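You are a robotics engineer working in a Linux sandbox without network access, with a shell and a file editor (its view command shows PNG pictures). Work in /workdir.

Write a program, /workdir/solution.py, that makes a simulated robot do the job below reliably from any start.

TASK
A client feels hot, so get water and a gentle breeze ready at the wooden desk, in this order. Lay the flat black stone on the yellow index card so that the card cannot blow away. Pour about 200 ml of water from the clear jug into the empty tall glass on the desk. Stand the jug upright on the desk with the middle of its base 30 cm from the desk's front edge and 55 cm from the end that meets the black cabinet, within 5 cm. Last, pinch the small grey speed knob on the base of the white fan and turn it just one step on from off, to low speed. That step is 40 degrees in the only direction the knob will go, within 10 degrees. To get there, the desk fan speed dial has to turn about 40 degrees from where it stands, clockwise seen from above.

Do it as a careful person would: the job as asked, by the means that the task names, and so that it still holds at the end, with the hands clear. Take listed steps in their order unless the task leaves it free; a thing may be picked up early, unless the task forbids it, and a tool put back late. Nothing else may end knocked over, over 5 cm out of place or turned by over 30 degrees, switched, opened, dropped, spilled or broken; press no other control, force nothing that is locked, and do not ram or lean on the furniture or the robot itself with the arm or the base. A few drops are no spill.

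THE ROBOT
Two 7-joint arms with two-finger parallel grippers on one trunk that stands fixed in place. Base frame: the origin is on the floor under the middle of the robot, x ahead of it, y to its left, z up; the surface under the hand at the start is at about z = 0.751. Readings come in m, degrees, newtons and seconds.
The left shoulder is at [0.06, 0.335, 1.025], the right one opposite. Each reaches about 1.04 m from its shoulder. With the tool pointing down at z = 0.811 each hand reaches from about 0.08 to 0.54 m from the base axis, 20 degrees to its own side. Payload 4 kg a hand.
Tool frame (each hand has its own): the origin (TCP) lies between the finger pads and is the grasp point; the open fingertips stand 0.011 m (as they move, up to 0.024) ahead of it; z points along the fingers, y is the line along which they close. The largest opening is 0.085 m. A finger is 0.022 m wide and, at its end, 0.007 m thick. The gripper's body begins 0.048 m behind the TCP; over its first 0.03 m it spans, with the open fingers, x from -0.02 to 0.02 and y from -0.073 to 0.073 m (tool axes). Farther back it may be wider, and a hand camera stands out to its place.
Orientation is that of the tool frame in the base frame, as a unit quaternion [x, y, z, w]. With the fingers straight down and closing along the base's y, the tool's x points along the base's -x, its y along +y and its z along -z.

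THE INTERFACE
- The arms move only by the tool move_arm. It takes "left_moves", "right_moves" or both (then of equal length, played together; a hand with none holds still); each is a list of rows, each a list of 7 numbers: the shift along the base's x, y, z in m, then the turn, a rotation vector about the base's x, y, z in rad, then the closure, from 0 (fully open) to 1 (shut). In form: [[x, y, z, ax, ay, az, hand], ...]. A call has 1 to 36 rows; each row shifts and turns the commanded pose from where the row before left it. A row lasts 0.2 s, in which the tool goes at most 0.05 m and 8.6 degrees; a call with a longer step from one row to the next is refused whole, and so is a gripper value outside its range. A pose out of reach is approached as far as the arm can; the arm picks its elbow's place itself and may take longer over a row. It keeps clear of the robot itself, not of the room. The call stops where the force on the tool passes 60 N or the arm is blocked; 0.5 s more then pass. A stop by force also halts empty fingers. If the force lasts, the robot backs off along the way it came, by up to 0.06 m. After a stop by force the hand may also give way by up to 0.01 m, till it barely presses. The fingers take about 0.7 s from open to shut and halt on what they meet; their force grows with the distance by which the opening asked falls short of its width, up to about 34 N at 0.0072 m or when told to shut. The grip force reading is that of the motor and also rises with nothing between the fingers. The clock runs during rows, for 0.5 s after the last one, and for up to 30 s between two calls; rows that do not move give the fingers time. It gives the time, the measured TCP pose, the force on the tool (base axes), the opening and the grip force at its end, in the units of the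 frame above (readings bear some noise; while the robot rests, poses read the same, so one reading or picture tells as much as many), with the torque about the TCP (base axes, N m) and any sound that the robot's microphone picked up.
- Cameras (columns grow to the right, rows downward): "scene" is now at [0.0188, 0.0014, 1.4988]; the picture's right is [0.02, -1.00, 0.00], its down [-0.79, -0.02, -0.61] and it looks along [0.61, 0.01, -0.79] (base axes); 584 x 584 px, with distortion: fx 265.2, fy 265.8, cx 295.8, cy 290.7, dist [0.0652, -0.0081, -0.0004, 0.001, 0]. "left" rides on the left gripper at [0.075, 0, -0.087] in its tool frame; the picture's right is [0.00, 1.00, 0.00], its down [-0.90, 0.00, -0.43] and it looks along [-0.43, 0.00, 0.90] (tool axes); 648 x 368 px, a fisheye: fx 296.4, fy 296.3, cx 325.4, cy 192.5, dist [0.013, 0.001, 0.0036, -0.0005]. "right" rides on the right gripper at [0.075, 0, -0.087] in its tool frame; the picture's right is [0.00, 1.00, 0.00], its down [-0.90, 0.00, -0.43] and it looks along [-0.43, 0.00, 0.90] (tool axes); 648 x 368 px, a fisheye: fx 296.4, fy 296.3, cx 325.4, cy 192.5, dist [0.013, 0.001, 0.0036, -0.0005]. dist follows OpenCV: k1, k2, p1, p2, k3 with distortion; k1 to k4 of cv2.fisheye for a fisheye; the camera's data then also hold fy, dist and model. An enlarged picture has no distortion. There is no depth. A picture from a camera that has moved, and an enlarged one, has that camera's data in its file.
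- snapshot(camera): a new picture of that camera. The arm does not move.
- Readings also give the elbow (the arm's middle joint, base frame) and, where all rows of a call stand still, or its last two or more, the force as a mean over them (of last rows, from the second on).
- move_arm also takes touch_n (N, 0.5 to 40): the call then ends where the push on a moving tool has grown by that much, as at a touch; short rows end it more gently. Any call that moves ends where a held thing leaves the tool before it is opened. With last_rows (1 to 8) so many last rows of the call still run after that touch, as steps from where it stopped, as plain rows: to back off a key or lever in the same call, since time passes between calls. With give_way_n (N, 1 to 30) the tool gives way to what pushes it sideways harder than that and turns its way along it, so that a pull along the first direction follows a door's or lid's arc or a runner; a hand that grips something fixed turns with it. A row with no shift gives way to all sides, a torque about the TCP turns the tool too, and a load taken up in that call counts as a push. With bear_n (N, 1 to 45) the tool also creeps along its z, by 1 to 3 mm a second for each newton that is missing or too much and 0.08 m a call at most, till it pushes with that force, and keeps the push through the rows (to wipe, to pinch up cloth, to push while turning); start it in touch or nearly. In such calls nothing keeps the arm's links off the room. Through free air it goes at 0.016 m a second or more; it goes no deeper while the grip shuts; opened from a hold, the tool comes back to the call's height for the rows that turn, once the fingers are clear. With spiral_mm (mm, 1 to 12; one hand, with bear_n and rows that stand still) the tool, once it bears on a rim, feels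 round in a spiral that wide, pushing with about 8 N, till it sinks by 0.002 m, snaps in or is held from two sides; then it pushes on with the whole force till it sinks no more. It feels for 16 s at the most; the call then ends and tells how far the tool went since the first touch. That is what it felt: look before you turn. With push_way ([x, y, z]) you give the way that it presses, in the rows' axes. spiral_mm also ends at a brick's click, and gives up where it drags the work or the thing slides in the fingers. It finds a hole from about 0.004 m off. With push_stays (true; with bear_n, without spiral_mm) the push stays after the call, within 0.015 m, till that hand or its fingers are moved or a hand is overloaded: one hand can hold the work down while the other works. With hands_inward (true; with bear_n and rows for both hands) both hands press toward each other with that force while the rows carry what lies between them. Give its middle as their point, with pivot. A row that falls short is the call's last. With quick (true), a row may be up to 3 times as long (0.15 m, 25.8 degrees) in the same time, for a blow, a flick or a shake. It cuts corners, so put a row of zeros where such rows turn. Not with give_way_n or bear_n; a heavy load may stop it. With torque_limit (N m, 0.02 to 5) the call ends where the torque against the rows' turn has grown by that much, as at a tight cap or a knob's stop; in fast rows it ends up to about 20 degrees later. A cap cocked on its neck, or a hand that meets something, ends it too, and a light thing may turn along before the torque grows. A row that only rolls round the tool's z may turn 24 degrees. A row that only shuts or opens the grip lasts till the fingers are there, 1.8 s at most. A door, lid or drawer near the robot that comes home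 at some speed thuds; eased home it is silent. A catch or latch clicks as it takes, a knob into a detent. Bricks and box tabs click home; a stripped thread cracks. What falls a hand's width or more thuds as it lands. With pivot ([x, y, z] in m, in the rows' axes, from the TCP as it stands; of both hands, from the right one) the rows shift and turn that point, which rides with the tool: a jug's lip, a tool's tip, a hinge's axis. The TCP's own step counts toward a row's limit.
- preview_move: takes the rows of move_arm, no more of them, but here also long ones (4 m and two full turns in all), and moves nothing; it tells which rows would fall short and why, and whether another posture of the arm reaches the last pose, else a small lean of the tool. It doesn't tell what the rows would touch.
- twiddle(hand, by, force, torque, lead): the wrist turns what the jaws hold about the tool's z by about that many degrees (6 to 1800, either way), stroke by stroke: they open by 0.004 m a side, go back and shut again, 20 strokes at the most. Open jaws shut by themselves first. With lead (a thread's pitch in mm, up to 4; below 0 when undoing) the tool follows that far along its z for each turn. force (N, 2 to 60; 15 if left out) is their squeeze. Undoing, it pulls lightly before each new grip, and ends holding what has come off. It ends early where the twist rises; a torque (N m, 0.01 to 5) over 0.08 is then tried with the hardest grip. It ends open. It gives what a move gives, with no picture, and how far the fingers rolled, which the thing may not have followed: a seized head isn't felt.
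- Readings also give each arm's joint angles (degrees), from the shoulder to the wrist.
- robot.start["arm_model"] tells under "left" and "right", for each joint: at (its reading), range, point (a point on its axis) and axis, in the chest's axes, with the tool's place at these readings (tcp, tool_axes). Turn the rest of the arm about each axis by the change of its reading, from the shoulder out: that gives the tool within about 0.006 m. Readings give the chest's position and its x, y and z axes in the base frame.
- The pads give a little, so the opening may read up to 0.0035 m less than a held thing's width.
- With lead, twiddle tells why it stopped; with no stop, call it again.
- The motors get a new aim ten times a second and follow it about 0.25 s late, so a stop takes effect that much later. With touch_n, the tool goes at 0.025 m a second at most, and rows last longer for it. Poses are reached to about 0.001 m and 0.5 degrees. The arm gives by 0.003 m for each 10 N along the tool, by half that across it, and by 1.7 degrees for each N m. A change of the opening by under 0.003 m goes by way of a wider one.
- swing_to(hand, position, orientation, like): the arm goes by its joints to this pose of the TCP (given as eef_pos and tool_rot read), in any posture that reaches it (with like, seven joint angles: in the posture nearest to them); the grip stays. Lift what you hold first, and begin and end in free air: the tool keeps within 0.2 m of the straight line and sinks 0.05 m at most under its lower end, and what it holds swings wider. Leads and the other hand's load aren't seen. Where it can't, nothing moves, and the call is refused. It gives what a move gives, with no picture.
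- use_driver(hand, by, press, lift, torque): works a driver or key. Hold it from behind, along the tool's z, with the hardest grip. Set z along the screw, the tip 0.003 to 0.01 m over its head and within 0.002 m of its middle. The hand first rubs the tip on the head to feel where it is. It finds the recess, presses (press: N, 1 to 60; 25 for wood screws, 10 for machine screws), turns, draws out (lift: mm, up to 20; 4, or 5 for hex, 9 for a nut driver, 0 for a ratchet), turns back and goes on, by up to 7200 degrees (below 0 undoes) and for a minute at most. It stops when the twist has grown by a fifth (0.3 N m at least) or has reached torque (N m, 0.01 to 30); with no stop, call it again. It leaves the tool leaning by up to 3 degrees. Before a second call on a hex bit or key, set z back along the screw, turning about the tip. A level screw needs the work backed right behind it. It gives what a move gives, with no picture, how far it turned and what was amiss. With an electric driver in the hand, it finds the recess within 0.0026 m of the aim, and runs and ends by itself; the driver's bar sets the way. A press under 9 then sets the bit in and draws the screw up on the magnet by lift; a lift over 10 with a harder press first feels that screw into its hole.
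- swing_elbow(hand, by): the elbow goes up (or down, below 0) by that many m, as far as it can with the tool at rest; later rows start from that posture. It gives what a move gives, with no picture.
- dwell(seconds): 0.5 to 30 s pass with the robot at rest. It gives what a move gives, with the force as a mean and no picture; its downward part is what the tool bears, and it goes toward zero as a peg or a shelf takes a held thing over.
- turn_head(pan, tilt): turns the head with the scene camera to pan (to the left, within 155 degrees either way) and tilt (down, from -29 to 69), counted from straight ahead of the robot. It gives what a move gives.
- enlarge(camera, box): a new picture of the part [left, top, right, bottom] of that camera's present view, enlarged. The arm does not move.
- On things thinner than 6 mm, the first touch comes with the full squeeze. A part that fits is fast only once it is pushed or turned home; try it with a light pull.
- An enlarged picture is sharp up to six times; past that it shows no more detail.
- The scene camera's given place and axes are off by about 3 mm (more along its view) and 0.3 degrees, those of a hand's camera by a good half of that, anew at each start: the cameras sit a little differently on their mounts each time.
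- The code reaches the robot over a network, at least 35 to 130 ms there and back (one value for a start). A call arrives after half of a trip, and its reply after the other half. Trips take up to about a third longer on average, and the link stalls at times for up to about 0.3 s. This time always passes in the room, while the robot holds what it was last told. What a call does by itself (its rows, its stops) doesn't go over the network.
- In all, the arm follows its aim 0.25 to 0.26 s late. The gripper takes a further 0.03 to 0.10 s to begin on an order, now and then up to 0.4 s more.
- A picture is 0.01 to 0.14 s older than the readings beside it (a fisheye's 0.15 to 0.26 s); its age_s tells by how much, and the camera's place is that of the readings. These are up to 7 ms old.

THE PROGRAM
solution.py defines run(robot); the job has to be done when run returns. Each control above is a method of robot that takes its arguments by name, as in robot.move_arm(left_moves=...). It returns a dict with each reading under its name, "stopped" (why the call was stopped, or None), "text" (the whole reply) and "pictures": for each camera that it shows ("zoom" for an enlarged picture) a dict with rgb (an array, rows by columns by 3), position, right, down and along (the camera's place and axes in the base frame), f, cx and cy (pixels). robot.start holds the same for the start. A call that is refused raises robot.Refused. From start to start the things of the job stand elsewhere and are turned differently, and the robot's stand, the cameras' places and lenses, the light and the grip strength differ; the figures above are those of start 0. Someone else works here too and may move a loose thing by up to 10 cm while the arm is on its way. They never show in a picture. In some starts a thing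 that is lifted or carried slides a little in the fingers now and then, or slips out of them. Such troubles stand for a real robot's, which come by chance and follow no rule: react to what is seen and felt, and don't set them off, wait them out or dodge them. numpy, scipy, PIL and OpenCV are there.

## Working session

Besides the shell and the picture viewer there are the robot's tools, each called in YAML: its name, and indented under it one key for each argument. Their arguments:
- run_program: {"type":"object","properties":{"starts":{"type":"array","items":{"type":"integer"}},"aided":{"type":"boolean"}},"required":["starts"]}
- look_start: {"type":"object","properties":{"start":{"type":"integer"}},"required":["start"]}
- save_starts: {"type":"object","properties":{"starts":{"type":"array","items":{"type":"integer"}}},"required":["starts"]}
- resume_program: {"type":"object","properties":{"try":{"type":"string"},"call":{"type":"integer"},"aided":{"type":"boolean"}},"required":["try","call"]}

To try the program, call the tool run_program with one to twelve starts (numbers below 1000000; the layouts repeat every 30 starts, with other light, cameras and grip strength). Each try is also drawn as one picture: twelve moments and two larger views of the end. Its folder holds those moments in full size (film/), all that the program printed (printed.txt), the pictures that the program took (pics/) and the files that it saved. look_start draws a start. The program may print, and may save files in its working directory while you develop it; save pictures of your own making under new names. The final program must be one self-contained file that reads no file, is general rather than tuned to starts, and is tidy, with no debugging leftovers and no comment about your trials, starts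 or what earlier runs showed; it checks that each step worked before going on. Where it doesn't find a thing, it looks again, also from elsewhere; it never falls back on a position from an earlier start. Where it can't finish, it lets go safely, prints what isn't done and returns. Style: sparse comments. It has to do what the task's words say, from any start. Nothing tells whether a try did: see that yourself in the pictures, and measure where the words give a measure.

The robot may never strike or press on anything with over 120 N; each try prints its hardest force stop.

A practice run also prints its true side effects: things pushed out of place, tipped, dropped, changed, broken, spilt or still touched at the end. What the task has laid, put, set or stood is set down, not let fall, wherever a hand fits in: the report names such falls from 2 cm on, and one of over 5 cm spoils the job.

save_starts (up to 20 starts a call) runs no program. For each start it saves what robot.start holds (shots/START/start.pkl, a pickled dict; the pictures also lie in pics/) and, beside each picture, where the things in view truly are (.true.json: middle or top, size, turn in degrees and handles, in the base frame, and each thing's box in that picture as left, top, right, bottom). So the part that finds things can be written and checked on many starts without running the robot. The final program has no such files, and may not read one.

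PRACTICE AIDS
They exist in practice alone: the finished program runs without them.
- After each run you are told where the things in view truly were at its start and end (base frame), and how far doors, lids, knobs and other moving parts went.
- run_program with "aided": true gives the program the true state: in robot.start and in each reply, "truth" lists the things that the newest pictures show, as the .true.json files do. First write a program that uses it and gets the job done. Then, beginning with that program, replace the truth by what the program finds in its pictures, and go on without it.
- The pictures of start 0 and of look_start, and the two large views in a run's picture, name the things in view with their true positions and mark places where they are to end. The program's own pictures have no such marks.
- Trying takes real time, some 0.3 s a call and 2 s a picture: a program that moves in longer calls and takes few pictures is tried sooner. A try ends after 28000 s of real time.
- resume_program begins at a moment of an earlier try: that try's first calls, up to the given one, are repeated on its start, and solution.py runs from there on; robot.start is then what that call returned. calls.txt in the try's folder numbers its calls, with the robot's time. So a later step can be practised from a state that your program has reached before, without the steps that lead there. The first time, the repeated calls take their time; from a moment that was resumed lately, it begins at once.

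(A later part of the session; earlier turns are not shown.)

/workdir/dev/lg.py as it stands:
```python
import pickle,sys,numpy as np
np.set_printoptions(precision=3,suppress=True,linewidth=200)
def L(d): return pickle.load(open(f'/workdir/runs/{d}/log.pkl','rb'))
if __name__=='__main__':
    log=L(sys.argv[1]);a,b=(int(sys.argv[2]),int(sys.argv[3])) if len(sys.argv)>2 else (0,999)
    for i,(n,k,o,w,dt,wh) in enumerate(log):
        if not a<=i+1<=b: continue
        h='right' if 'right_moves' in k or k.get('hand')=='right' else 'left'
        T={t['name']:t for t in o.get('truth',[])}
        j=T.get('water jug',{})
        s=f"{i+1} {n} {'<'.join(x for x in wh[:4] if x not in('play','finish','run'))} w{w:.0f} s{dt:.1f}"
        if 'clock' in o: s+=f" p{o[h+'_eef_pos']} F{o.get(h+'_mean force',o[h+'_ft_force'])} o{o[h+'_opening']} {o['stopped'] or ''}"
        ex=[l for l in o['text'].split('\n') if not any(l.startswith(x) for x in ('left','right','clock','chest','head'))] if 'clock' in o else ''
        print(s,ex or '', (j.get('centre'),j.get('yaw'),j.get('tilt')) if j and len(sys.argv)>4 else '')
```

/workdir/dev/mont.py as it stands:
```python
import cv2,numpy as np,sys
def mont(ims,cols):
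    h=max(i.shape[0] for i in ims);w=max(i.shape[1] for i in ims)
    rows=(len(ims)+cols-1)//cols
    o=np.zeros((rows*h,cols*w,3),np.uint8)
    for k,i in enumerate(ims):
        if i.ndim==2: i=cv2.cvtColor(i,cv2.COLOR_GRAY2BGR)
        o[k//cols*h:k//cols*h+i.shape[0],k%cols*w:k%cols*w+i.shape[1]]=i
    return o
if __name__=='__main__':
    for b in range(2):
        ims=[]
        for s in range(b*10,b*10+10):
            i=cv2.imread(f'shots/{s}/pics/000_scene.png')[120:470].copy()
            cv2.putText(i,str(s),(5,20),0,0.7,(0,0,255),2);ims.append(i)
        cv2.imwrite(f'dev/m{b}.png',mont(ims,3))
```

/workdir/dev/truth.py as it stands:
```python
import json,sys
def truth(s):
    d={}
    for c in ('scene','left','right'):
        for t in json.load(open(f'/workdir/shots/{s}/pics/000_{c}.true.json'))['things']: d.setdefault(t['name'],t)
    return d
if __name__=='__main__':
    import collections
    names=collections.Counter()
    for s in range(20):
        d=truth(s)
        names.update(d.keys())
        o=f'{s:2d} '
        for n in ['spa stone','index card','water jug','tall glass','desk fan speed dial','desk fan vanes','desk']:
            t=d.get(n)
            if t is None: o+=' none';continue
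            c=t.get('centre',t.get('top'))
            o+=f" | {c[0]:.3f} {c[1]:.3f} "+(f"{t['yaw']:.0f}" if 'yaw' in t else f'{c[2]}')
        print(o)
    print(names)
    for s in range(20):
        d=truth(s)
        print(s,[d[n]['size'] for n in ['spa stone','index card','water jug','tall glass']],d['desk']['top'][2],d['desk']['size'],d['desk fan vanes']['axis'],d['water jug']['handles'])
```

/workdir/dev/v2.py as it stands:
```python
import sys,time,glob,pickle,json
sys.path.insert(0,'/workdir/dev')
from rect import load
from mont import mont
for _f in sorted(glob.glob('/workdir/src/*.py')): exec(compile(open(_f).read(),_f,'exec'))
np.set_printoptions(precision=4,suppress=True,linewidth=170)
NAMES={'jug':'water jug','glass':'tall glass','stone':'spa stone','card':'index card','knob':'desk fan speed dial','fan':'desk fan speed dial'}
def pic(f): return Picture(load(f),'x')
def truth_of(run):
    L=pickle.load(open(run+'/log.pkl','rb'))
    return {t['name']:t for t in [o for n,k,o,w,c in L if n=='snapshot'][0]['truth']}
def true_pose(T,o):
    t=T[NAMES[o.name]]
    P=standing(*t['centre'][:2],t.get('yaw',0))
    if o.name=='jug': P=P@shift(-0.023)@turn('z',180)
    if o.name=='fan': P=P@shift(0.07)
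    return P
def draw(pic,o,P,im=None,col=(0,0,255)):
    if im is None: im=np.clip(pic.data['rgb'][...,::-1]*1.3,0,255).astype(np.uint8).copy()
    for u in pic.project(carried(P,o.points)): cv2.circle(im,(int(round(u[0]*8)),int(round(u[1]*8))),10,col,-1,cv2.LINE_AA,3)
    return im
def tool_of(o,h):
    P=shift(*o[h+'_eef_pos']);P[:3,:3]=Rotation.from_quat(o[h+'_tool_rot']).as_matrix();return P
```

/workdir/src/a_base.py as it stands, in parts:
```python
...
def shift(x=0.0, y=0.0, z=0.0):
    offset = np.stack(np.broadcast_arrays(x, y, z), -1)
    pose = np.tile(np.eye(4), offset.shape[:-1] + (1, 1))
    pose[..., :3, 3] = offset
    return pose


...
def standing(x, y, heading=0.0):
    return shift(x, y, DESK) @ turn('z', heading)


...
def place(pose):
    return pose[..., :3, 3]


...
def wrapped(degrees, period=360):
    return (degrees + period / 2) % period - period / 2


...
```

```bash
cd /workdir/dev; head -70 ../runs/011_start76/printed.txt | cut -c1-200; python - <<'E'
from lg import *
log=L('011_start76')
for i,(n,k,o,w,dt,wh) in enumerate(log[:90]):
    if i<18: continue
    T={t['name']:t for t in o.get('truth',[])}
    s=T.get('spa stone',{});c=T.get('index card',{})
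    print(i+1,n,'<'.join(x for x in wh[:4] if x not in('play','finish','run')),*( [o['left_eef_pos'],o['left_ft_force'],o['left_opening'],(o['stopped'] or '')[28:60]] if 'clock' in o else []),'S',s.get('centre'),s.get('yaw'),s.get('tilt'),'C',c.get('centre'),c.get('yaw'))
E
```

```text
[8]   see jug scene 0.85 [0.8611 0.0466] 7.5
[10]   see glass scene 0.98 [ 0.2833 -0.2083] 0.0
[12]   see stone scene 0.78 [0.2364 0.1122] -2.0
[14]   see card scene 0.92 [0.6614 0.1964] 104.8
[17]   see fan scene 0.75 [ 0.8329 -0.2511] 0.0
[18]   see stone scene 0.78 [0.2368 0.112 ] 175.7
[19]   see card scene 0.92 [0.6616 0.1965] 104.9
[19] lay the stone on the card 0.4 price 0.2 [ 0.    0.    0.    0.45  0.    0.    0.   -0.  ] rise=0.00 height=0.04 drag [0. 0.] target [0.662 0.196] -55
[23]   see stone left 0.57 [0.2469 0.1074] 160.3
Trouble: the left fingers shut to 43 mm.
[33]   see stone scene 0.79 [0.2369 0.1104] -4.3
[34]   see card scene 0.92 [0.6616 0.1964] 104.8
[34] lay the stone on the card 0.44 price 0.24 [ 0.    0.02  0.    0.45  0.    0.    0.   -0.  ] rise=0.00 height=0.04 drag [0. 0.] target [0.662 0.196] 125
[38]   see stone left 0.7 [0.2388 0.1035] 169.9
[44] set the stone down 0.14 price 0.07 [ 0.    0.    0.    0.28  0.    0.    0.   -0.  ] rise=0.00 height=0.04 target [0.662 0.196] 145
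Trouble: the left arm was stopped: stopped in row 35 (left hand): the held thing left the tool; the commanded pose is now the measured one.
[51]   see stone scene 0.26 [0.1738 0.0586] 90.5
[53]   see stone scene 0.9 [0.4388 0.1528] 61.7
[54]   see card scene 0.92 [0.6616 0.1964] 104.8
[54] lay the stone on the card 0.39 price 0.19 [ 0.    0.    0.    0.44  0.    0.    0.   -0.  ] rise=0.00 height=0.04 drag [0. 0.] target [0.662 0.196] 65
[58]   see stone left 0.88 [0.4422 0.1417] 62.8
[64] set the stone down 0.15 price 0.06 [ 0.    0.    0.    0.31  0.    0.    0.   -0.  ] rise=0.00 height=0.04 target [0.662 0.196] 5
[66]   see card left 0.49 [0.7503 0.1717] 14.9
[66] set the stone down 0.25 price 0.03 [0.   0.   0.   0.32 0.   0.   0.29 0.17] rise=0.00 height=0.04 target [0.75  0.172] 15
[68]   see card left 0.55 [0.7719 0.2259] 41.8
[68] set the stone down 1.28 price 0.25 [0.   0.   0.   0.33 0.   0.   0.48 0.83] rise=0.00 height=0.04 target [0.751 0.207] 22
[70]   see card left 0.81 [0.768  0.1913] 145.7
[78]   see stone scene 0.85 [0.7465 0.2076] 53.6
[79]   see card scene 0.84 [0.763  0.1963] 144.3
[80]   see jug scene 0.82 [0.8613 0.0466] 8.1
[81]   see glass scene 0.97 [ 0.2834 -0.2082] 0.0
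[81] move the jug 1.14 price 0.96 [ 0.    0.    0.    0.42  0.    0.    0.   -0.  ] rise=0.00 height=0.04 drag [-0.208  0.   ] target [0.595 0.057] -60
[85]   see jug left 0.71 [0.8657 0.0358] 7.3
[91] set the jug down 0.47 price 0.39 [ 0.    0.    0.    0.28  0.    0.01  0.   -0.  ] rise=0.00 height=0.04 target [0.595 0.057] -60
[101]   see jug scene 0.87 [ 0.6306 -0.0009] -44.0
[102]   see glass scene 0.97 [ 0.2834 -0.2082] 0.0
[102] move the jug 0.66 price 0.49 [ 0.    0.    0.    0.42  0.    0.    0.   -0.  ] rise=0.00 height=0.04 drag [0. 0.] target [0.595 0.057] -60
[106]   see jug left 0.89 [ 0.6344 -0.0111] -45.2
[112] set the jug down 0.44 price 0.37 [ 0.    0.    0.    0.26  0.    0.    0.   -0.  ] rise=0.00 height=0.04 target [0.595 0.057] -60
[122]   see jug scene 0.91 [0.5907 0.042 ] -72.1
[123]   see glass scene 0.97 [ 0.2834 -0.2082] 0.0
[123] pour 0.33 price 0.14 [0.   0.14 0.   0.39 0.   0.   0.   0.15] heading=-160.00 rise=0.10 height=0.04 drag [0. 0.]
[127]   see jug left 0.67 [0.5933 0.0353] -71.9
[134] pour 0.25 price 0.1 [0.   0.14 0.   0.33 0.   0.   0.   0.15] heading=-160.00 rise=0.10 height=0.04
[137]   see glass scene 0.95 [ 0.2834 -0.2082] 0.0
[140]   see glass scene 0.95 [ 0.2834 -0.2083] 0.0
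[144]   see glass scene 0.82 [ 0.284  -0.2083] 0.0
[147]   see glass scene 0.84 [ 0.284  -0.2082] 0.0
[150]   see glass scene 0.82 [ 0.2839 -0.2084] 0.0
[153]   see glass scene 0.83 [ 0.2839 -0.2083] 0.0
[156]   see glass scene 0.82 [ 0.2838 -0.2082] 0.0
[159]   see glass scene 0.77 [ 0.2839 -0.2081] 0.0
Poured about 204 ml.
[170] set the jug down 0.09 price 0.07 [ 0.    0.    0.    0.15  0.    0.    0.   -0.  ] rise=0.10 height=0.04 target [0.505 0.057] -140
[179]   see jug scene 0.95 [0.5086 0.0653] -146.0
[180]   see fan scene 0.75 [ 0.8321 -0.2506] 0.0
[181]   see knob scene 0.64 [ 0.7618 -0.249 ] 0.0
[181]   see mark scene 0.75 [ 0.7768 -0.2507] -0.7
[181] reach the fan's knob 0.22 price 0.06 [ 0.   0.   0.   0.4  0.   0.   0.  -0. ] heading=0.00 rise=0.00
[187]   see knob right 0.69 [ 0.7658 -0.2631] 0.0
[197]   see fan scene 0.75 [ 0.8321 -0.2504] 0.0
[198]   see knob scene 0.64 [ 0.7616 -0.249 ] 0.0
[198]   see mark scene 0.76 [ 0.7739 -0.2577] 136.9
All done.
cpu 115.314655179 clock 536.3
19 enlarge enlarged<close_up<glance<locate S [0.238, 0.107, 0.761] -5.0 0 C [0.664, 0.188, 0.752] 105.0
20 move_arm open<hover<take [0.2999, 0.4902, 1.2097] [-0.1, -0.7, -0.2] 0.085  S [0.238, 0.107, 0.761] -5.0 0 C [0.664, 0.188, 0.752] 105.0
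21 swing_to swing<hover<take<lay_stone [0.2747, 0.1089, 1.0801] [2.2, -0.3, 0.2] 0.085  S [0.238, 0.107, 0.761] -5.0 0 C [0.664, 0.188, 0.752] 105.0
22 move_arm go<hover<take [0.2743, 0.1092, 0.8684] [0.1, -0.3, 0.0] 0.085  S [0.238, 0.107, 0.761] -5.0 0 C [0.664, 0.188, 0.752] 105.0
23 snapshot snapshot<hover<take<lay_stone S [0.238, 0.107, 0.761] -5.0 0 C [0.664, 0.188, 0.752] 105.0
24 move_arm go<hover<take [0.282, 0.0939, 0.8694] [0.3, -0.5, -0.5] 0.085  S [0.238, 0.107, 0.761] -5.0 0 C [0.664, 0.188, 0.752] 105.0
25 move_arm go<feel_to<take [0.2506, 0.1061, 0.7751] [-0.5, 0.6, -0.6] 0.085  S [0.238, 0.107, 0.761] -5.0 0 C [0.664, 0.188, 0.752] 105.0
26 move_arm open<pinch<take [0.2514, 0.1055, 0.7824] [-0.1, 1.5, 19.3] 0.0432  S [0.236, 0.106, 0.763] -7.0 18 C [0.664, 0.188, 0.752] 105.0
27 move_arm open<holds<clear [0.2514, 0.1055, 0.7824] [0.3, 2.0, 19.9] 0.0432  S [0.236, 0.106, 0.763] -7.0 18 C [0.664, 0.188, 0.752] 105.0
28 move_arm go<clear [0.2524, 0.1049, 0.7881] [0.8, 0.5, 14.4] 0.0361 : the force on the tool changed  S [0.236, 0.103, 0.766] -7.0 23 C [0.664, 0.188, 0.752] 105.0
29 move_arm open<let_go<clear [0.2527, 0.1051, 0.788] [-0.9, 0.1, 0.9] 0.0579  S [0.238, 0.105, 0.761] -6.0 0 C [0.664, 0.188, 0.752] 105.0
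30 move_arm go<let_go<clear [0.2823, 0.0969, 0.8759] [0.2, -0.6, -0.8] 0.0579  S [0.238, 0.105, 0.761] -6.0 0 C [0.664, 0.188, 0.752] 105.0
31 move_arm go<park<clear [0.2816, 0.0957, 1.0737] [0.2, 1.0, -0.1] 0.0579  S [0.238, 0.105, 0.761] -6.0 0 C [0.664, 0.188, 0.752] 105.0
32 swing_to swing<park<clear [0.2997, 0.4897, 1.2097] [-0.2, -0.3, -0.6] 0.0579  S [0.238, 0.105, 0.761] -6.0 0 C [0.664, 0.188, 0.752] 105.0
33 enlarge enlarged<close_up<glance<locate S [0.238, 0.105, 0.761] -6.0 0 C [0.664, 0.188, 0.752] 105.0
34 enlarge enlarged<close_up<glance<locate S [0.238, 0.105, 0.761] -6.0 0 C [0.664, 0.188, 0.752] 105.0
35 move_arm open<hover<take [0.2999, 0.4896, 1.2096] [0.2, -0.1, -0.9] 0.0853  S [0.238, 0.105, 0.761] -6.0 0 C [0.664, 0.188, 0.752] 105.0
36 swing_to swing<hover<take<lay_stone [0.2747, 0.1074, 1.0801] [-0.5, 0.4, -0.2] 0.0853  S [0.238, 0.105, 0.761] -6.0 0 C [0.664, 0.188, 0.752] 105.0
37 move_arm go<hover<take [0.2734, 0.1071, 0.869] [0.8, -0.2, 0.5] 0.0853  S [0.238, 0.105, 0.761] -6.0 0 C [0.664, 0.188, 0.752] 105.0
38 snapshot snapshot<hover<take<lay_stone S [0.238, 0.105, 0.761] -6.0 0 C [0.664, 0.188, 0.752] 105.0
39 move_arm go<hover<take [0.2758, 0.0966, 0.8685] [0.1, -0.3, 0.5] 0.0853  S [0.238, 0.105, 0.761] -6.0 0 C [0.664, 0.188, 0.752] 105.0
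40 move_arm go<feel_to<take [0.2423, 0.1028, 0.7756] [-0.1, -0.3, 0.2] 0.0853  S [0.238, 0.105, 0.761] -6.0 0 C [0.664, 0.188, 0.752] 105.0
41 move_arm open<pinch<take [0.2424, 0.1028, 0.7758] [0.5, 0.1, -0.3] 0.0549  S [0.238, 0.104, 0.761] -5.0 0 C [0.664, 0.188, 0.752] 105.0
42 move_arm go<take<lay_stone [0.2426, 0.1027, 0.7854] [-0.1, -0.6, -0.9] 0.0549  S [0.238, 0.103, 0.771] -5.0 0 C [0.664, 0.188, 0.752] 105.0
43 move_arm go<take<lay_stone [0.2424, 0.1022, 0.8152] [0.1, 0.6, -2.0] 0.0549  S [0.238, 0.103, 0.801] -5.0 0 C [0.664, 0.188, 0.752] 105.0
44 move_arm open<holds<take [0.2422, 0.1023, 0.815] [0.0, -0.1, -0.7] 0.0549  S [0.238, 0.103, 0.8] -5.0 0 C [0.664, 0.188, 0.752] 105.0
45 move_arm go<carry<lay_stone [0.4546, 0.1518, 0.8156] [0.5, 1.1, 0.0] 0.0 ): the held thing left the tool; S [0.444, 0.148, 0.761] 62.0 0 C [0.664, 0.188, 0.752] 105.0
46 move_arm open<holds<clear [0.4541, 0.1514, 0.8154] [-0.4, 0.3, 0.3] 0.0  S [0.444, 0.148, 0.761] 62.0 0 C [0.664, 0.188, 0.752] 105.0
47 move_arm open<let_go<clear [0.4541, 0.1514, 0.8154] [0.1, 0.1, 0.4] 0.036  S [0.444, 0.148, 0.761] 62.0 0 C [0.664, 0.188, 0.752] 105.0
48 move_arm go<let_go<clear [0.4667, 0.1833, 0.9095] [-0.1, 0.6, 0.7] 0.036  S [0.444, 0.148, 0.761] 62.0 0 C [0.664, 0.188, 0.752] 105.0
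49 move_arm go<park<clear [0.4663, 0.1835, 1.0795] [-0.6, 1.0, -0.5] 0.036  S [0.444, 0.148, 0.761] 62.0 0 C [0.664, 0.188, 0.752] 105.0
50 swing_to swing<park<clear [0.2995, 0.4898, 1.2095] [-0.4, 0.6, 0.2] 0.036  S [0.444, 0.148, 0.761] 62.0 0 C [0.664, 0.188, 0.752] 105.0
51 enlarge enlarged<close_up<glance<locate S [0.444, 0.148, 0.761] 62.0 0 C [0.664, 0.188, 0.752] 105.0
52 enlarge enlarged<overview<search<<genexpr> S [0.444, 0.148, 0.761] 62.0 0 C [0.664, 0.188, 0.752] 105.0
53 enlarge enlarged<close_up<glance<search S [0.444, 0.148, 0.761] 62.0 0 C [0.664, 0.188, 0.752] 105.0
54 enlarge enlarged<close_up<glance<locate S [0.444, 0.148, 0.761] 62.0 0 C [0.664, 0.188, 0.752] 105.0
55 move_arm open<hover<take [0.2997, 0.4898, 1.2096] [0.4, 0.2, 0.3] 0.0853  S [0.444, 0.148, 0.761] 62.0 0 C [0.664, 0.188, 0.752] 105.0
56 swing_to swing<hover<take<lay_stone [0.4207, 0.1193, 1.0793] [0.1, 0.0, 0.0] 0.0853  S [0.444, 0.148, 0.761] 62.0 0 C [0.664, 0.188, 0.752] 105.0
57 move_arm go<hover<take [0.4199, 0.1195, 0.8701] [0.3, -0.4, 0.2] 0.0853  S [0.444, 0.148, 0.761] 62.0 0 C [0.664, 0.188, 0.752] 105.0
58 snapshot snapshot<hover<take<lay_stone S [0.444, 0.148, 0.761] 62.0 0 C [0.664, 0.188, 0.752] 105.0
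59 move_arm go<hover<take [0.4243, 0.1086, 0.8697] [-0.2, 1.2, 0.8] 0.0853  S [0.444, 0.148, 0.761] 62.0 0 C [0.664, 0.188, 0.752] 105.0
60 move_arm go<feel_to<take [0.4404, 0.1382, 0.7759] [0.0, -0.1, 0.1] 0.0853  S [0.444, 0.148, 0.761] 62.0 0 C [0.664, 0.188, 0.752] 105.0
61 move_arm open<pinch<take [0.4404, 0.1382, 0.7761] [0.9, -0.4, -1.0] 0.0543  S [0.446, 0.147, 0.761] 61.0 0 C [0.664, 0.188, 0.752] 105.0
62 move_arm go<take<lay_stone [0.4403, 0.1367, 0.7938] [-2.8, 0.5, 14.8] 0.031  S [0.454, 0.143, 0.766] 53.0 28 C [0.664, 0.188, 0.752] 105.0
63 move_arm go<take<lay_stone [0.4409, 0.1374, 0.8164] [1.3, 0.0, 0.6] 0.0128  S [0.455, 0.148, 0.776] 56.0 61 C [0.664, 0.188, 0.752] 105.0
64 move_arm open<holds<take [0.4407, 0.1375, 0.8163] [-0.7, -0.6, 0.7] 0.0128  S [0.455, 0.148, 0.776] 56.0 61 C [0.664, 0.188, 0.752] 105.0
65 move_arm go<carry<lay_stone [0.6578, 0.1951, 0.818] [-1.6, -0.5, 4.1] 0.0122  S [0.674, 0.19, 0.777] -2.0 64 C [0.719, 0.199, 0.76] 109.0
66 snapshot snapshot<lay_stone S [0.674, 0.19, 0.777] -2.0 64 C [0.719, 0.199, 0.76] 109.0
67 move_arm go<carry<lay_stone [0.7472, 0.1697, 0.8205] [-2.7, 0.4, 6.1] 0.0122  S [0.765, 0.168, 0.78] 8.0 65 C [0.774, 0.193, 0.764] 139.0
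68 snapshot snapshot<lay_stone S [0.765, 0.168, 0.78] 8.0 65 C [0.774, 0.193, 0.764] 140.0
69 move_arm go<carry<lay_stone [0.7489, 0.2025, 0.82] [0.2, -2.8, 4.1] 0.0121  S [0.767, 0.201, 0.779] 14.0 63 C [0.766, 0.193, 0.756] 146.0
70 snapshot snapshot<lay_stone S [0.767, 0.201, 0.779] 14.0 63 C [0.766, 0.193, 0.756] 146.0
71 move_arm go<lay_stone [0.7462, 0.1743, 0.8212] [-0.4, 2.6, 7.1] 0.0117  S [0.765, 0.176, 0.78] 15.0 69 C [0.766, 0.187, 0.753] 143.0
72 move_arm go<set_down<lay_stone [0.7462, 0.1741, 0.8213] [0.5, 0.0, 0.5] 0.0117 : the force on the tool changed  S [0.765, 0.176, 0.78] 15.0 69 C [0.766, 0.187, 0.753] 143.0
73 move_arm go<set_down<lay_stone [0.7441, 0.1714, 0.8213] [-0.8, 0.4, 0.9] 0.0117  S [0.763, 0.173, 0.78] 15.0 69 C [0.766, 0.186, 0.753] 143.0
74 move_arm open<let_go<set_down [0.7439, 0.1716, 0.8212] [-0.1, -1.4, -0.8] 0.0851  S [0.754, 0.201, 0.763] 37.0 0 C [0.765, 0.187, 0.752] 143.0
75 move_arm go<let_go<set_down [0.7123, 0.158, 0.9151] [0.3, -0.5, -0.1] 0.0851  S [0.754, 0.201, 0.763] 37.0 0 C [0.765, 0.187, 0.752] 143.0
76 move_arm go<park<clear [0.6268, 0.1917, 1.0798] [-0.4, -0.1, 0.2] 0.0851  S [0.754, 0.201, 0.763] 37.0 0 C [0.765, 0.187, 0.752] 143.0
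77 swing_to swing<park<clear [0.2996, 0.4902, 1.2104] [-0.8, -0.6, 0.3] 0.0851  S [0.754, 0.201, 0.763] 37.0 0 C [0.765, 0.187, 0.752] 143.0
78 enlarge enlarged<close_up<glance<locate S [0.754, 0.201, 0.763] 37.0 0 C [0.765, 0.187, 0.752] 143.0
79 enlarge enlarged<close_up<glance<locate S [0.754, 0.201, 0.763] 37.0 0 C [0.765, 0.187, 0.752] 143.0
80 enlarge enlarged<close_up<glance<locate S [0.754, 0.201, 0.763] 37.0 0 C [0.765, 0.187, 0.752] 143.0
81 enlarge enlarged<close_up<glance<locate S [0.754, 0.201, 0.763] 37.0 0 C [0.765, 0.187, 0.752] 143.0
82 move_arm open<hover<take [0.2998, 0.4901, 1.2103] [0.3, -0.6, -0.5] 0.0355  S [0.754, 0.201, 0.763] 37.0 0 C [0.765, 0.187, 0.752] 143.0
83 swing_to swing<hover<take<move_jug [0.6334, 0.1668, 1.0794] [0.0, -0.2, -0.5] 0.0355  S [0.754, 0.201, 0.763] 37.0 0 C [0.765, 0.187, 0.752] 143.0
84 move_arm go<hover<take [0.8119, 0.0968, 1.0222] [0.0, 0.7, -0.1] 0.0355  S [0.754, 0.201, 0.763] 37.0 0 C [0.765, 0.187, 0.752] 143.0
85 snapshot snapshot<hover<take<move_jug S [0.754, 0.201, 0.763] 37.0 0 C [0.765, 0.187, 0.752] 143.0
86 move_arm go<hover<take [0.8178, 0.087, 1.0222] [0.2, -1.2, 0.5] 0.0355  S [0.754, 0.201, 0.763] 37.0 0 C [0.765, 0.187, 0.752] 143.0
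87 move_arm go<feel_to<take [0.8675, 0.0846, 0.936] [-0.6, 0.0, -0.4] 0.0355  S [0.754, 0.201, 0.763] 37.0 0 C [0.765, 0.187, 0.752] 143.0
88 move_arm open<pinch<take [0.8673, 0.0811, 0.9379] [1.0, -3.1, 1.2] 0.0097  S [0.754, 0.201, 0.763] 37.0 0 C [0.765, 0.187, 0.752] 143.0
89 move_arm go<take<move_jug [0.6604, 0.0846, 0.9429] [1.6, -0.6, -10.8] 0.0048  S [0.754, 0.201, 0.763] 37.0 0 C [0.765, 0.187, 0.752] 143.0
90 move_arm go<take<move_jug [0.6607, 0.0855, 0.98] [0.1, -0.3, -15.1] 0.0053  S [0.754, 0.201, 0.763] 37.0 0 C [0.765, 0.187, 0.752] 143.0
```

```bash
cd /workdir/dev; cat > stone.py <<'E'
from lg import *
from v2 import *
import os
for d in sorted(os.listdir('../runs')):
    if d[:3] not in sys.argv[1:]: continue
    try: log=L(d)
    except Exception: continue
    for i,r in enumerate(log):
        if len(r)<6: break
        n,k,o,w,dt,wh=r
        if 'pinch' in wh and 'lay_stone' in wh:
            s={t['name']:t for t in log[i-1][2]['truth']}['spa stone'];T=tool_of(o,'left')
            S=standing(*s['centre'][:2],s['yaw']);H=inv(S)@T
            tip=place(H@shift(z=0.019))*1000
            ops=[]
            for r2 in log[i:i+9]:
                if 'let_go' in r2[5]: break
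                if 'clock' in r2[2]: ops.append(round(r2[2]['left_opening']*1000,1))
            print(d,i+1,'at',s['centre'][:2],'lean',round(np.degrees(np.arccos(-T[2,2]))),'tip in stone',tip.round(),'yaw',round(wrapped(np.degrees(np.arctan2(H[1,1],H[0,1]))-90,180)),'g',o['left_gripper_force'],'Fz',o['left_ft_force'][2],ops, s['size'] if i<30 and d.endswith('1') else '')
E
python stone.py 010 011
```

```text
010_start30 26 at [0.297, 0.341] lean 35 tip in stone [-6. -0. 10.] yaw -5 g 31.5 Fz 0.3 [54.8, 54.8, 54.8, 54.1, 54.1, 54.1, 54.1, 54.1] 
010_start33 39 at [0.399, 0.259] lean 0 tip in stone [4. 3. 4.] yaw -16 g 38.7 Fz -0.4 [55.0, 55.0, 55.0, 55.0, 55.0, 55.0, 55.0, 84.8] 
010_start35 26 at [0.384, 0.115] lean 0 tip in stone [0. 2. 4.] yaw 4 g 29.1 Fz 1.6 [55.5, 55.5, 55.5, 55.5, 55.5, 55.5, 55.5, 85.2] 
010_start37 26 at [0.456, -0.017] lean 0 tip in stone [-1. -3.  4.] yaw 7 g 45.1 Fz 2.0 [55.6, 55.1, 55.1, 55.1, 55.1, 55.1, 55.1, 84.9] 
010_start38 26 at [0.329, 0.258] lean 20 tip in stone [-4. -2.  7.] yaw -3 g 29.4 Fz 0.5 [55.2, 55.2, 55.2, 55.2, 55.2, 55.2, 55.2, 55.2] 
010_start41 26 at [0.373, 0.341] lean 0 tip in stone [-1. -1.  4.] yaw 7 g 40.4 Fz -0.9 [56.0, 56.0, 56.0, 56.0, 56.0, 56.0, 56.0, 85.1] [0.074, 0.056, 0.02]
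011_start31 26 at [0.393, 0.172] lean 0 tip in stone [1. 2. 3.] yaw 3 g 36.5 Fz -0.1 [55.8, 55.8, 54.6, 54.6, 54.6, 54.6, 54.6, 54.4] [0.074, 0.056, 0.02]
011_start44 26 at [0.354, 0.199] lean 0 tip in stone [1. 0. 4.] yaw -6 g 33.6 Fz 3.0 [54.8, 54.8, 54.8, 54.8, 54.8, 54.8, 54.8, 54.8] 
011_start45 26 at [0.301, 0.266] lean 20 tip in stone [-2.  2.  7.] yaw -1 g 36.7 Fz -0.3 [54.6, 54.6, 54.6, 54.6, 54.6, 54.6, 54.6, 54.6] 
011_start47 45 at [0.361, -0.004] lean 0 tip in stone [-2.  1.  4.] yaw -3 g 30.3 Fz -1.1 [55.1, 55.1, 55.1, 55.1, 55.1, 55.1, 55.1, 55.1] 
011_start48 26 at [0.344, -0.015] lean 0 tip in stone [-0.  1.  5.] yaw -2 g 25.7 Fz 0.0 [55.3, 55.3, 55.3, 55.3, 55.3, 55.3, 55.3, 55.3] 
011_start62 26 at [0.38, 0.057] lean 0 tip in stone [-1.  0.  4.] yaw -9 g 31.5 Fz 0.7 [54.7, 54.7, 54.7, 54.7, 54.7, 54.7, 54.7, 54.7] 
011_start64 39 at [0.337, 0.251] lean 0 tip in stone [-0. -1.  4.] yaw -10 g 42.7 Fz 0.0 [54.6, 54.6, 54.6, 54.6, 54.6, 54.6, 54.6, 54.6] 
011_start66 39 at [0.366, -0.026] lean 0 tip in stone [ 0. -4.  4.] yaw 6 g 41.0 Fz 0.2 [55.4, 55.4, 55.4, 55.4, 55.4, 55.4, 55.4, 55.4] 
011_start72 27 at [0.355, 0.35] lean 0 tip in stone [-2. -2.  4.] yaw -12 g 32.6 Fz -0.4 [54.8, 54.8, 54.8, 54.8, 54.8, 54.8, 54.8, 54.8] 
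011_start73 45 at [0.452, 0.289] lean 0 tip in stone [0. 1. 4.] yaw -11 g 21.5 Fz 0.0 [54.9, 54.9, 54.9, 54.9, 54.9, 54.9, 54.9, 54.9] 
011_start76 26 at [0.238, 0.107] lean 20 tip in stone [ 7.  1. 14.] yaw -15 g 33.3 Fz 19.3 [43.2, 43.2, 36.1] 
011_start76 41 at [0.238, 0.105] lean 20 tip in stone [-2. -1.  7.] yaw -4 g 38.7 Fz -0.3 [54.9, 54.9, 54.9, 54.9, 0.0, 0.0] 
011_start76 61 at [0.444, 0.148] lean 20 tip in stone [-4. -1.  7.] yaw 1 g 38.5 Fz -1.0 [54.3, 31.0, 12.8, 12.8, 12.2, 12.2, 12.1] 
011_start79 26 at [0.519, 0.062] lean 0 tip in stone [-1.  2.  4.] yaw 4 g 38.4 Fz 0.1 [55.8, 55.8, 55.8, 55.8, 55.8, 55.8, 55.8, 55.8] 
```

```bash
cd /workdir/dev; python - <<'E'
from truth import truth
import numpy as np
for n in range(20):
    T=truth(n);off=np.array(T['desk']['top'][:2])-(0.72,0.297)
    print(n,*[f"{k.split()[-1]} {np.round(T[k]['centre'][:2],2)} {T[k].get('yaw')}" for k in ('spa stone','index card','water jug','tall glass')],'desk',off.round(2))
E
```

```text
0 stone [0.3  0.34] -54.0 card [0.65 0.24] 118.0 jug [0.8  0.05] 171.0 glass [0.29 0.02] 56.0 desk [0. 0.]
1 stone [0.39 0.17] 93.0 card [0.58 0.24] 66.0 jug [0.93 0.09] 172.0 glass [ 0.43 -0.09] -45.0 desk [0.05 0.05]
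2 stone [0.38 0.06] 10.0 card [0.73 0.17] -83.0 jug [ 0.76 -0.05] -179.0 glass [ 0.29 -0.14] -34.0 desk [ 0.05 -0.05]
3 stone [0.4  0.26] 55.0 card [0.46 0.05] -179.0 jug [0.62 0.12] -87.0 glass [ 0.3  -0.24] -180.0 desk [0. 0.]
4 stone [0.34 0.25] -172.0 card [ 0.57 -0.02] -82.0 jug [0.93 0.06] -19.0 glass [ 0.4  -0.33] -117.0 desk [ 0.   -0.05]
5 stone [0.38 0.12] -50.0 card [0.52 0.3 ] -24.0 jug [0.83 0.08] -66.0 glass [ 0.34 -0.22] 101.0 desk [0. 0.]
6 stone [ 0.37 -0.03] 146.0 card [0.6  0.01] -95.0 jug [0.94 0.06] 8.0 glass [ 0.3  -0.19] -74.0 desk [0.05 0.  ]
7 stone [ 0.46 -0.02] 151.0 card [0.51 0.21] 169.0 jug [0.7  0.05] -95.0 glass [ 0.33 -0.29] 179.0 desk [0. 0.]
8 stone [0.33 0.26] -39.0 card [0.55 0.24] 158.0 jug [0.82 0.05] 102.0 glass [0.3  0.01] 78.0 desk [0.   0.05]
9 stone [0.41 0.28] 65.0 card [0.68 0.22] 146.0 jug [0.76 0.05] -14.0 glass [0.32 0.01] 98.0 desk [0.05 0.  ]
10 stone [0.3 0.1] -106.0 card [0.63 0.23] 21.0 jug [0.76 0.  ] 0.0 glass [ 0.26 -0.21] 161.0 desk [0. 0.]
11 stone [0.37 0.34] 147.0 card [0.61 0.17] -178.0 jug [0.97 0.07] -15.0 glass [ 0.43 -0.18] 12.0 desk [0.05 0.  ]
12 stone [0.36 0.35] -94.0 card [0.63 0.21] -48.0 jug [0.59 0.02] 138.0 glass [ 0.38 -0.37] 74.0 desk [0. 0.]
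13 stone [0.45 0.29] -117.0 card [0.52 0.09] 7.0 jug [0.71 0.09] -132.0 glass [0.27 0.04] -132.0 desk [0. 0.]
14 stone [0.35 0.2 ] 71.0 card [0.64 0.09] -10.0 jug [0.89 0.04] 105.0 glass [ 0.37 -0.32] -132.0 desk [ 0.05 -0.05]
15 stone [0.3  0.27] -32.0 card [0.69 0.18] 44.0 jug [ 0.71 -0.  ] 9.0 glass [ 0.42 -0.31] -28.0 desk [ 0.05 -0.05]
16 stone [0.24 0.11] -5.0 card [0.66 0.19] 105.0 jug [0.84 0.03] -172.0 glass [ 0.28 -0.22] -94.0 desk [0. 0.]
17 stone [ 0.36 -0.  ] 177.0 card [0.55 0.02] -111.0 jug [0.89 0.07] -79.0 glass [ 0.41 -0.21] -83.0 desk [0.05 0.  ]
18 stone [ 0.34 -0.02] 125.0 card [0.66 0.08] -119.0 jug [0.84 0.05] -154.0 glass [ 0.47 -0.24] -173.0 desk [0.05 0.  ]
19 stone [0.52 0.06] -24.0 card [ 0.59 -0.08] 28.0 jug [ 0.82 -0.  ] -14.0 glass [ 0.32 -0.04] 93.0 desk [ 0.05 -0.05]
```

```bash
cd /workdir/dev; cat > jumps.py <<'E'
from lg import *
import os
for d in sorted(os.listdir('../runs')):
    if d[:3] not in sys.argv[1:]: continue
    try: log=L(d)
    except Exception: continue
    last={}
    for i,r in enumerate(log):
        o=r[2]
        if 'clock' in o: pos=np.array(o['left_eef_pos'])
        for t in o.get('truth',[]):
            c=np.array(t['centre']) if 'centre' in t else None
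            if c is None: continue
            n=t['name']
            if n in last and np.linalg.norm(c-last[n])>0.012 and 'clock' in o and np.linalg.norm(c-pos)>0.17:
                print(d,i+1,r[0],r[5][:4] if len(r)>5 else '',n,last[n],c,'hand',pos)
            last[n]=c
        if 'left the tool' in (o.get('stopped') or ''): print(d,i+1,'LEFT TOOL',r[5][:4] if len(r)>5 else '',o['left_eef_pos'],o['left_opening'])
E
python jumps.py 009 010 011; grep -h "Trouble" ../runs/01*/printed.txt | cut -c1-90 | sort | uniq -c
```

```text
011_start31 70 move_arm ['play', 'go', 'let_go', 'set_down'] water jug [0.631 0.005 0.859] [ 0.64  -0.006  0.86 ] hand [0.58  0.099 1.034]
011_start47 77 move_arm ['play', 'go', 'let_go', 'set_down'] water jug [0.589 0.184 0.864] [0.601 0.185 0.856] hand [0.512 0.109 1.029]
011_start48 196 move_arm ['play', 'go', 'swing', 'park'] water jug [0.528 0.162 1.003] [0.617 0.299 0.828] hand [0.476 0.287 1.122]
011_start48 196 LEFT TOOL ['play', 'go', 'swing', 'park'] [0.4758, 0.2875, 1.1223] 0.0387
011_start48 197 move_arm ['play', 'go', 'park', 'clear'] water jug [0.617 0.299 0.828] [0.651 0.346 0.798] hand [0.476 0.287 1.12 ]
011_start62 58 move_arm ['play', 'go', 'let_go', 'set_down'] water jug [ 0.623 -0.022  0.86 ] [ 0.621 -0.039  0.856] hand [0.6   0.05  1.019]
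011_start64 28 LEFT TOOL ['play', 'go', 'nudge_card', 'lay_stone'] [0.5937, -0.0224, 0.7847] 0.0019
011_start64 71 move_arm ['play', 'go', 'let_go', 'set_down'] water jug [0.65  0.244 0.876] [0.682 0.275 0.856] hand [0.594 0.098 1.015]
011_start66 28 LEFT TOOL ['play', 'go', 'nudge_card', 'lay_stone'] [0.6389, -0.0025, 0.7858] 0.0018
011_start73 164 move_arm ['play', 'go', 'let_go', 'set_down'] spa stone [0.553 0.127 0.763] [0.558 0.146 0.763] hand [0.572 0.15  0.953]
011_start76 45 LEFT TOOL ['play', 'go', 'carry', 'lay_stone'] [0.4546, 0.1518, 0.8156] 0.0
011_start76 98 move_arm ['play', 'go', 'let_go', 'set_down'] water jug [0.603 0.032 0.86 ] [0.616 0.009 0.856] hand [0.622 0.12  1.032]
      1 Trouble: the jug did not come up with the hand.
      4 Trouble: the jug's spout is out of sight.
      1 Trouble: the left arm was stopped: stopped in row 35 (left hand): the held thing left the 
      2 Trouble: the left arm was stopped: stopped in row 4 (left hand): the held thing left the t
      1 Trouble: the left arm was stopped: stopped in row 9 (left hand): the held thing left the t
      1 Trouble: the left fingers shut to 43 mm.
     10 Trouble: the left hand met something on its way.
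```

```bash
cd /workdir/dev; cat > jumps.py <<'E'
from lg import *
import os
for d in sorted(os.listdir('../runs')):
    if d[:3] not in sys.argv[1:]: continue
    try: log=L(d)
    except Exception: continue
    last={};clos=0
    for i,r in enumerate(log):
        o=r[2]
        if 'clock' in o: pos=np.array(o['left_eef_pos'])
        if 'left_moves' in r[1]: clos=r[1]['left_moves'][-1][6]
        for t in o.get('truth',[]):
            c=np.array(t['centre']) if 'centre' in t else None
            if c is None: continue
            n=t['name']
            held=clos==1 and n in('water jug','spa stone') and np.linalg.norm(c-pos)<0.14
            if n in last and np.linalg.norm(c-last[n])>0.012 and not held and not(len(r)>5 and 'let_go' in r[5] and n=='water jug'):
                print(d,i+1,r[0],r[5][:4] if len(r)>5 else '',n,last[n],c,'hand',pos)
            last[n]=c
E
python jumps.py 009 010 011
```

```text
010_start33 27 move_arm ['play', 'wipe', 'nudge_card', 'lay_stone'] index card [0.463 0.053 0.752] [0.444 0.053 0.752] hand [0.421 0.054 0.777]
010_start35 109 move_arm ['play', 'open', 'set_down', 'pour'] water jug [0.522 0.053 0.866] [0.52  0.063 0.856] hand [0.595 0.085 0.9  ]
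010_start38 89 move_arm ['play', 'open', 'set_down', 'pour'] water jug [0.514 0.12  0.866] [0.517 0.126 0.856] hand [0.577 0.169 0.899]
011_start47 27 move_arm ['play', 'wipe', 'nudge_card', 'lay_stone'] index card [0.545 0.022 0.752] [0.57  0.016 0.752] hand [0.582 0.011 0.777]
011_start48 194 move_arm ['play', 'go', 'set_down', 'pour'] water jug [0.527 0.136 0.861] [0.529 0.159 0.95 ] hand [0.552 0.201 1.025]
011_start48 195 move_arm ['play', 'go', 'park', 'clear'] water jug [0.529 0.159 0.95 ] [0.528 0.162 1.003] hand [0.552 0.203 1.078]
011_start48 196 move_arm ['play', 'go', 'swing', 'park'] water jug [0.528 0.162 1.003] [0.617 0.299 0.828] hand [0.476 0.287 1.122]
011_start48 197 move_arm ['play', 'go', 'park', 'clear'] water jug [0.617 0.299 0.828] [0.651 0.346 0.798] hand [0.476 0.287 1.12 ]
011_start64 27 move_arm ['play', 'wipe', 'nudge_card', 'lay_stone'] index card [ 0.57  -0.018  0.752] [ 0.586 -0.022  0.752] hand [ 0.593 -0.022  0.777]
011_start66 27 move_arm ['play', 'wipe', 'nudge_card', 'lay_stone'] index card [0.598 0.009 0.752] [0.615 0.004 0.753] hand [ 0.639 -0.002  0.777]
011_start73 27 move_arm ['play', 'wipe', 'nudge_card', 'lay_stone'] index card [0.524 0.091 0.752] [0.526 0.117 0.752] hand [0.524 0.13  0.777]
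011_start73 164 move_arm ['play', 'go', 'let_go', 'set_down'] spa stone [0.553 0.127 0.763] [0.558 0.146 0.763] hand [0.572 0.15  0.953]
011_start76 65 move_arm ['play', 'go', 'carry', 'lay_stone'] index card [0.664 0.188 0.752] [0.719 0.199 0.76 ] hand [0.658 0.195 0.818]
011_start76 67 move_arm ['play', 'go', 'carry', 'lay_stone'] index card [0.719 0.199 0.76 ] [0.774 0.193 0.764] hand [0.747 0.17  0.821]
011_start76 67 move_arm ['play', 'go', 'carry', 'lay_stone'] metronome catch [0.762 0.256 0.779] [0.784 0.258 0.779] hand [0.747 0.17  0.821]
011_start76 67 move_arm ['play', 'go', 'carry', 'lay_stone'] metronome rod [0.783 0.27  0.786] [0.803 0.275 0.786] hand [0.747 0.17  0.821]
011_start76 67 move_arm ['play', 'go', 'carry', 'lay_stone'] winding key [0.835 0.197 0.801] [0.865 0.21  0.801] hand [0.747 0.17  0.821]
011_start76 67 move_arm ['play', 'go', 'carry', 'lay_stone'] metronome weight [0.782 0.27  0.898] [0.802 0.274 0.898] hand [0.747 0.17  0.821]
011_start76 67 move_arm ['play', 'go', 'carry', 'lay_stone'] metronome [0.825 0.27  0.86 ] [0.845 0.281 0.86 ] hand [0.747 0.17  0.821]
011_start76 74 move_arm ['play', 'open', 'let_go', 'set_down'] spa stone [0.763 0.173 0.78 ] [0.754 0.201 0.763] hand [0.744 0.172 0.821]
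```

```bash
cd /workdir/dev; grep -n "" ../runs/011_start72/printed.txt | sed -n 1,200p | cut -c1-170 | grep -v "see glass scene 0.[89]" | head -70; ls ../runs/011_start72/pics | grep png | tr '\n' ' '
```

```text
1:[8]   see jug scene 0.88 [6.019e-01 6.000e-04] -40.3
2:[10]   see glass scene 0.31 [0.8169 0.3931] 0.0
3:[11]   see glass scene 0.48 [ 0.3825 -0.3715] 0.0
4:[13]   see stone scene 0.86 [0.3477 0.3458] 74.8
5:[15]   see card scene 0.9 [0.6277 0.2099] 132.2
6:[18]   see fan scene 0.72 [ 0.829 -0.263] 0.0
7:[19]   see stone scene 0.86 [0.3476 0.3459] 74.4
8:[20]   see card scene 0.9 [0.6276 0.2099] 132.1
9:[20] lay the stone on the card 0.35 price 0.08 [ 0.    0.27  0.    0.45  0.    0.    0.02 -0.  ] rise=0.00 height=0.04 drag [0. 0.] target [0.628 0.21 ] 32
10:[24]   see stone left 0.72 [0.354  0.3527] 73.4
11:[30] set the stone down 0.22 price 0.05 [ 0.    0.    0.    0.4   0.    0.    0.01 -0.  ] rise=0.00 height=0.04 target [0.628 0.21 ] -48
12:[33]   see card left 0.51 [0.6352 0.2136] 128.7
13:[41]   see stone scene 0.97 [0.6277 0.2114] 152.2
14:[42]   see card scene 0.8 [0.6287 0.2104] 131.9
15:[43]   see jug scene 0.85 [6.019e-01 6.000e-04] -40.3
16:[44]   see glass scene 0.46 [ 0.3824 -0.3714] 0.0
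17:[44] move the jug 1.58 price 1.39 [ 0.    0.    0.    0.44  0.    0.    0.   -0.  ] rise=0.00 height=0.04 drag [0. 0.] target [0.59  0.042] -140
18:[48]   see jug left 0.83 [0.6064 0.0018] -41.2
19:[54] set the jug down 1.46 price 1.27 [ 0.    0.    0.    0.44  0.    0.    0.   -0.  ] rise=0.00 height=0.04 target [0.59  0.042] -140
20:[65]   see jug scene 0.89 [0.5628 0.0337] -154.0
21:[66]   see glass scene 0.46 [ 0.3824 -0.3714] 0.0
22:[66] pour 1.21 price 0.55 [0.   0.   0.   0.42 0.   0.49 0.   0.49] heading=-150.00 rise=0.10 height=0.12 drag [0. 0.]
23:[70]   see jug left 0.63 [0.5669 0.033 ] -154.9
24:[77] pour 0.73 price 0.12 [0.   0.   0.   0.29 0.   0.53 0.   0.49] heading=-150.00 rise=0.10 height=0.12
25:[79]   see glass scene 0.46 [ 0.3826 -0.3715] 0.0
26:[82]   see glass scene 0.46 [ 0.3825 -0.3714] 0.0
27:[87] set the jug down 0.41 price 0.07 [0.   0.   0.   0.13 0.   0.   0.   0.57] rise=0.10 height=0.12 target [0.59  0.042] -140
28:Trouble: the jug's spout is out of sight.
29:[99]   see jug scene 0.88 [0.591  0.0529] -137.5
30:[100]   see glass scene 0.46 [ 0.3824 -0.3714] 0.0
31:[100] pour 1.23 price 0.62 [0.   0.   0.   0.4  0.   0.46 0.   0.49] heading=-150.00 rise=0.10 height=0.12 drag [0. 0.]
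32:[104]   see jug left 0.64 [0.5964 0.0536] -136.1
33:[111] pour 0.66 price 0.12 [0.   0.   0.   0.3  0.   0.46 0.   0.49] heading=-150.00 rise=0.10 height=0.12
34:[113]   see glass scene 0.46 [ 0.3826 -0.3715] 0.0
35:[116]   see glass scene 0.47 [ 0.3826 -0.3713] 0.0
36:[121] set the jug down 0.45 price 0.09 [0.   0.   0.   0.16 0.08 0.   0.   0.57] rise=0.10 height=0.12 target [0.59  0.042] -140
37:Trouble: the jug's spout is out of sight.
38:[133]   see jug scene 0.89 [0.5792 0.0658] -130.4
39:[134]   see glass scene 0.46 [ 0.3824 -0.3715] 0.0
40:[134] pour 1.29 price 0.67 [0.   0.   0.   0.39 0.12 0.46 0.   0.49] heading=-150.00 rise=0.10 height=0.12 drag [0. 0.]
41:[138]   see jug left 0.56 [0.5842 0.0661] -127.5
42:[145] pour 0.68 price 0.12 [0.   0.   0.   0.3  0.   0.47 0.   0.49] heading=-150.00 rise=0.10 height=0.12
43:[147]   see glass scene 0.46 [ 0.3826 -0.3715] 0.0
44:[150]   see glass scene 0.46 [ 0.3824 -0.3714] 0.0
45:[155] set the jug down 0.43 price 0.08 [0.   0.   0.   0.15 0.   0.   0.   0.57] rise=0.10 height=0.12 target [0.59  0.042] -140
46:Trouble: the jug's spout is out of sight.
47:[166]   see jug scene 0.88 [0.5861 0.0515] -130.4
48:[167]   see glass scene 0.46 [ 0.3824 -0.3715] 0.0
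49:[167] pour 1.23 price 0.6 [0.   0.   0.   0.39 0.   0.49 0.   0.49] heading=-150.00 rise=0.10 height=0.12 drag [0. 0.]
50:[171]   see jug left 0.54 [0.5909 0.0516] -127.6
51:[178] pour 0.68 price 0.12 [0.   0.   0.   0.3  0.   0.47 0.   0.49] heading=-150.00 rise=0.10 height=0.12
52:[180]   see glass scene 0.46 [ 0.3826 -0.3715] 0.0
53:[183]   see glass scene 0.46 [ 0.3825 -0.3715] 0.0
54:[188] set the jug down 0.43 price 0.08 [0.   0.   0.   0.15 0.   0.   0.   0.57] rise=0.10 height=0.12 target [0.59  0.042] -140
55:Trouble: the jug's spout is out of sight.
56:[200]   see jug scene 0.89 [0.5827 0.058 ] -129.6
57:[201]   see glass scene 0.46 [ 0.3824 -0.3715] 0.0
58:[201] pour 1.19 price 0.56 [0.   0.04 0.   0.39 0.   0.48 0.   0.49] heading=-150.00 rise=0.10 height=0.12 drag [0. 0.]
59:[205]   see jug left 0.57 [0.5878 0.0584] -127.3
60:[212] pour 0.68 price 0.12 [0.   0.   0.   0.3  0.   0.47 0.   0.49] heading=-150.00 rise=0.10 height=0.12
61:[214]   see glass scene 0.46 [ 0.3826 -0.3715] 0.0
62:[217]   see glass scene 0.46 [ 0.3827 -0.3714] 0.0
63:[221]   see glass scene 0.47 [ 0.3827 -0.3714] 0.0
64:[224]   see glass scene 0.47 [ 0.3825 -0.3714] 0.0
65:[227]   see glass scene 0.48 [ 0.3827 -0.3714] 0.0
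66:[230]   see glass scene 0.44 [ 0.3825 -0.3715] 0.0
67:[233]   see glass scene 0.37 [ 0.3821 -0.3713] 0.0
68:[236]   see glass scene 0.35 [ 0.3821 -0.3713] 0.0
69:Poured about 210 ml.
70:[251] set the jug down 0.41 price 0.06 [0.   0.   0.   0.18 0.   0.   0.11 0.56] rise=0.10 height=0.12 target [0.5   0.042] -160
000_left.png 000_right.png 000_scene.png 008_scene.png 009_zoom.png 010_zoom.png 011_zoom.png 012_zoom.png 013_zoom.png 014_zoom.png 016_zoom.png 017_zoom.png 018_zoom.png 020_zoom.png 021_zoom.png 022_zoom.png 023_zoom.png 024_zoom.png 030_left.png 042_left.png 053_zoom.png 054_zoom.png 055_zoom.png 056_zoom.png 061_left.png 083_zoom.png 084_zoom.png 089_left.png 100_zoom.png 104_zoom.png 124_zoom.png 125_zoom.png 130_left.png 140_zoom.png 144_zoom.png 163_zoom.png 164_zoom.png 169_left.png 179_zoom.png 182_zoom.png 200_zoom.png 201_zoom.png 206_left.png 216_zoom.png 219_zoom.png 237_zoom.png 238_zoom.png 243_left.png 253_zoom.png 256_zoom.png 260_zoom.png 264_zoom.png 267_zoom.png 270_zoom.png 273_zoom.png 276_zoom.png 304_zoom.png 305_zoom.png 306_zoom.png 312_right.png 313_zoom.png 323_zoom.png 324_zoom.png 
```

```bash
cd /workdir; P=runs/011_start72/pics; python dev/mm.py /tmp/a.png 3 $P/009_zoom.png $P/084_zoom.png $P/100_zoom.png $P/104_zoom.png $P/256_zoom.png $P/276_zoom.png; cat dev/mm.py
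```

```text
import sys,cv2;sys.path.insert(0,'/workdir/dev')
from mont import mont
out,cols=sys.argv[1],int(sys.argv[2])
ims=[]
for f in sys.argv[3:]:
    i=cv2.imread(f);cv2.putText(i,'/'.join(f.split('/')[-3::2]),(5,15),0,0.5,(0,0,255),1);ims.append(i)
cv2.imwrite(out,mont(ims,cols))
```

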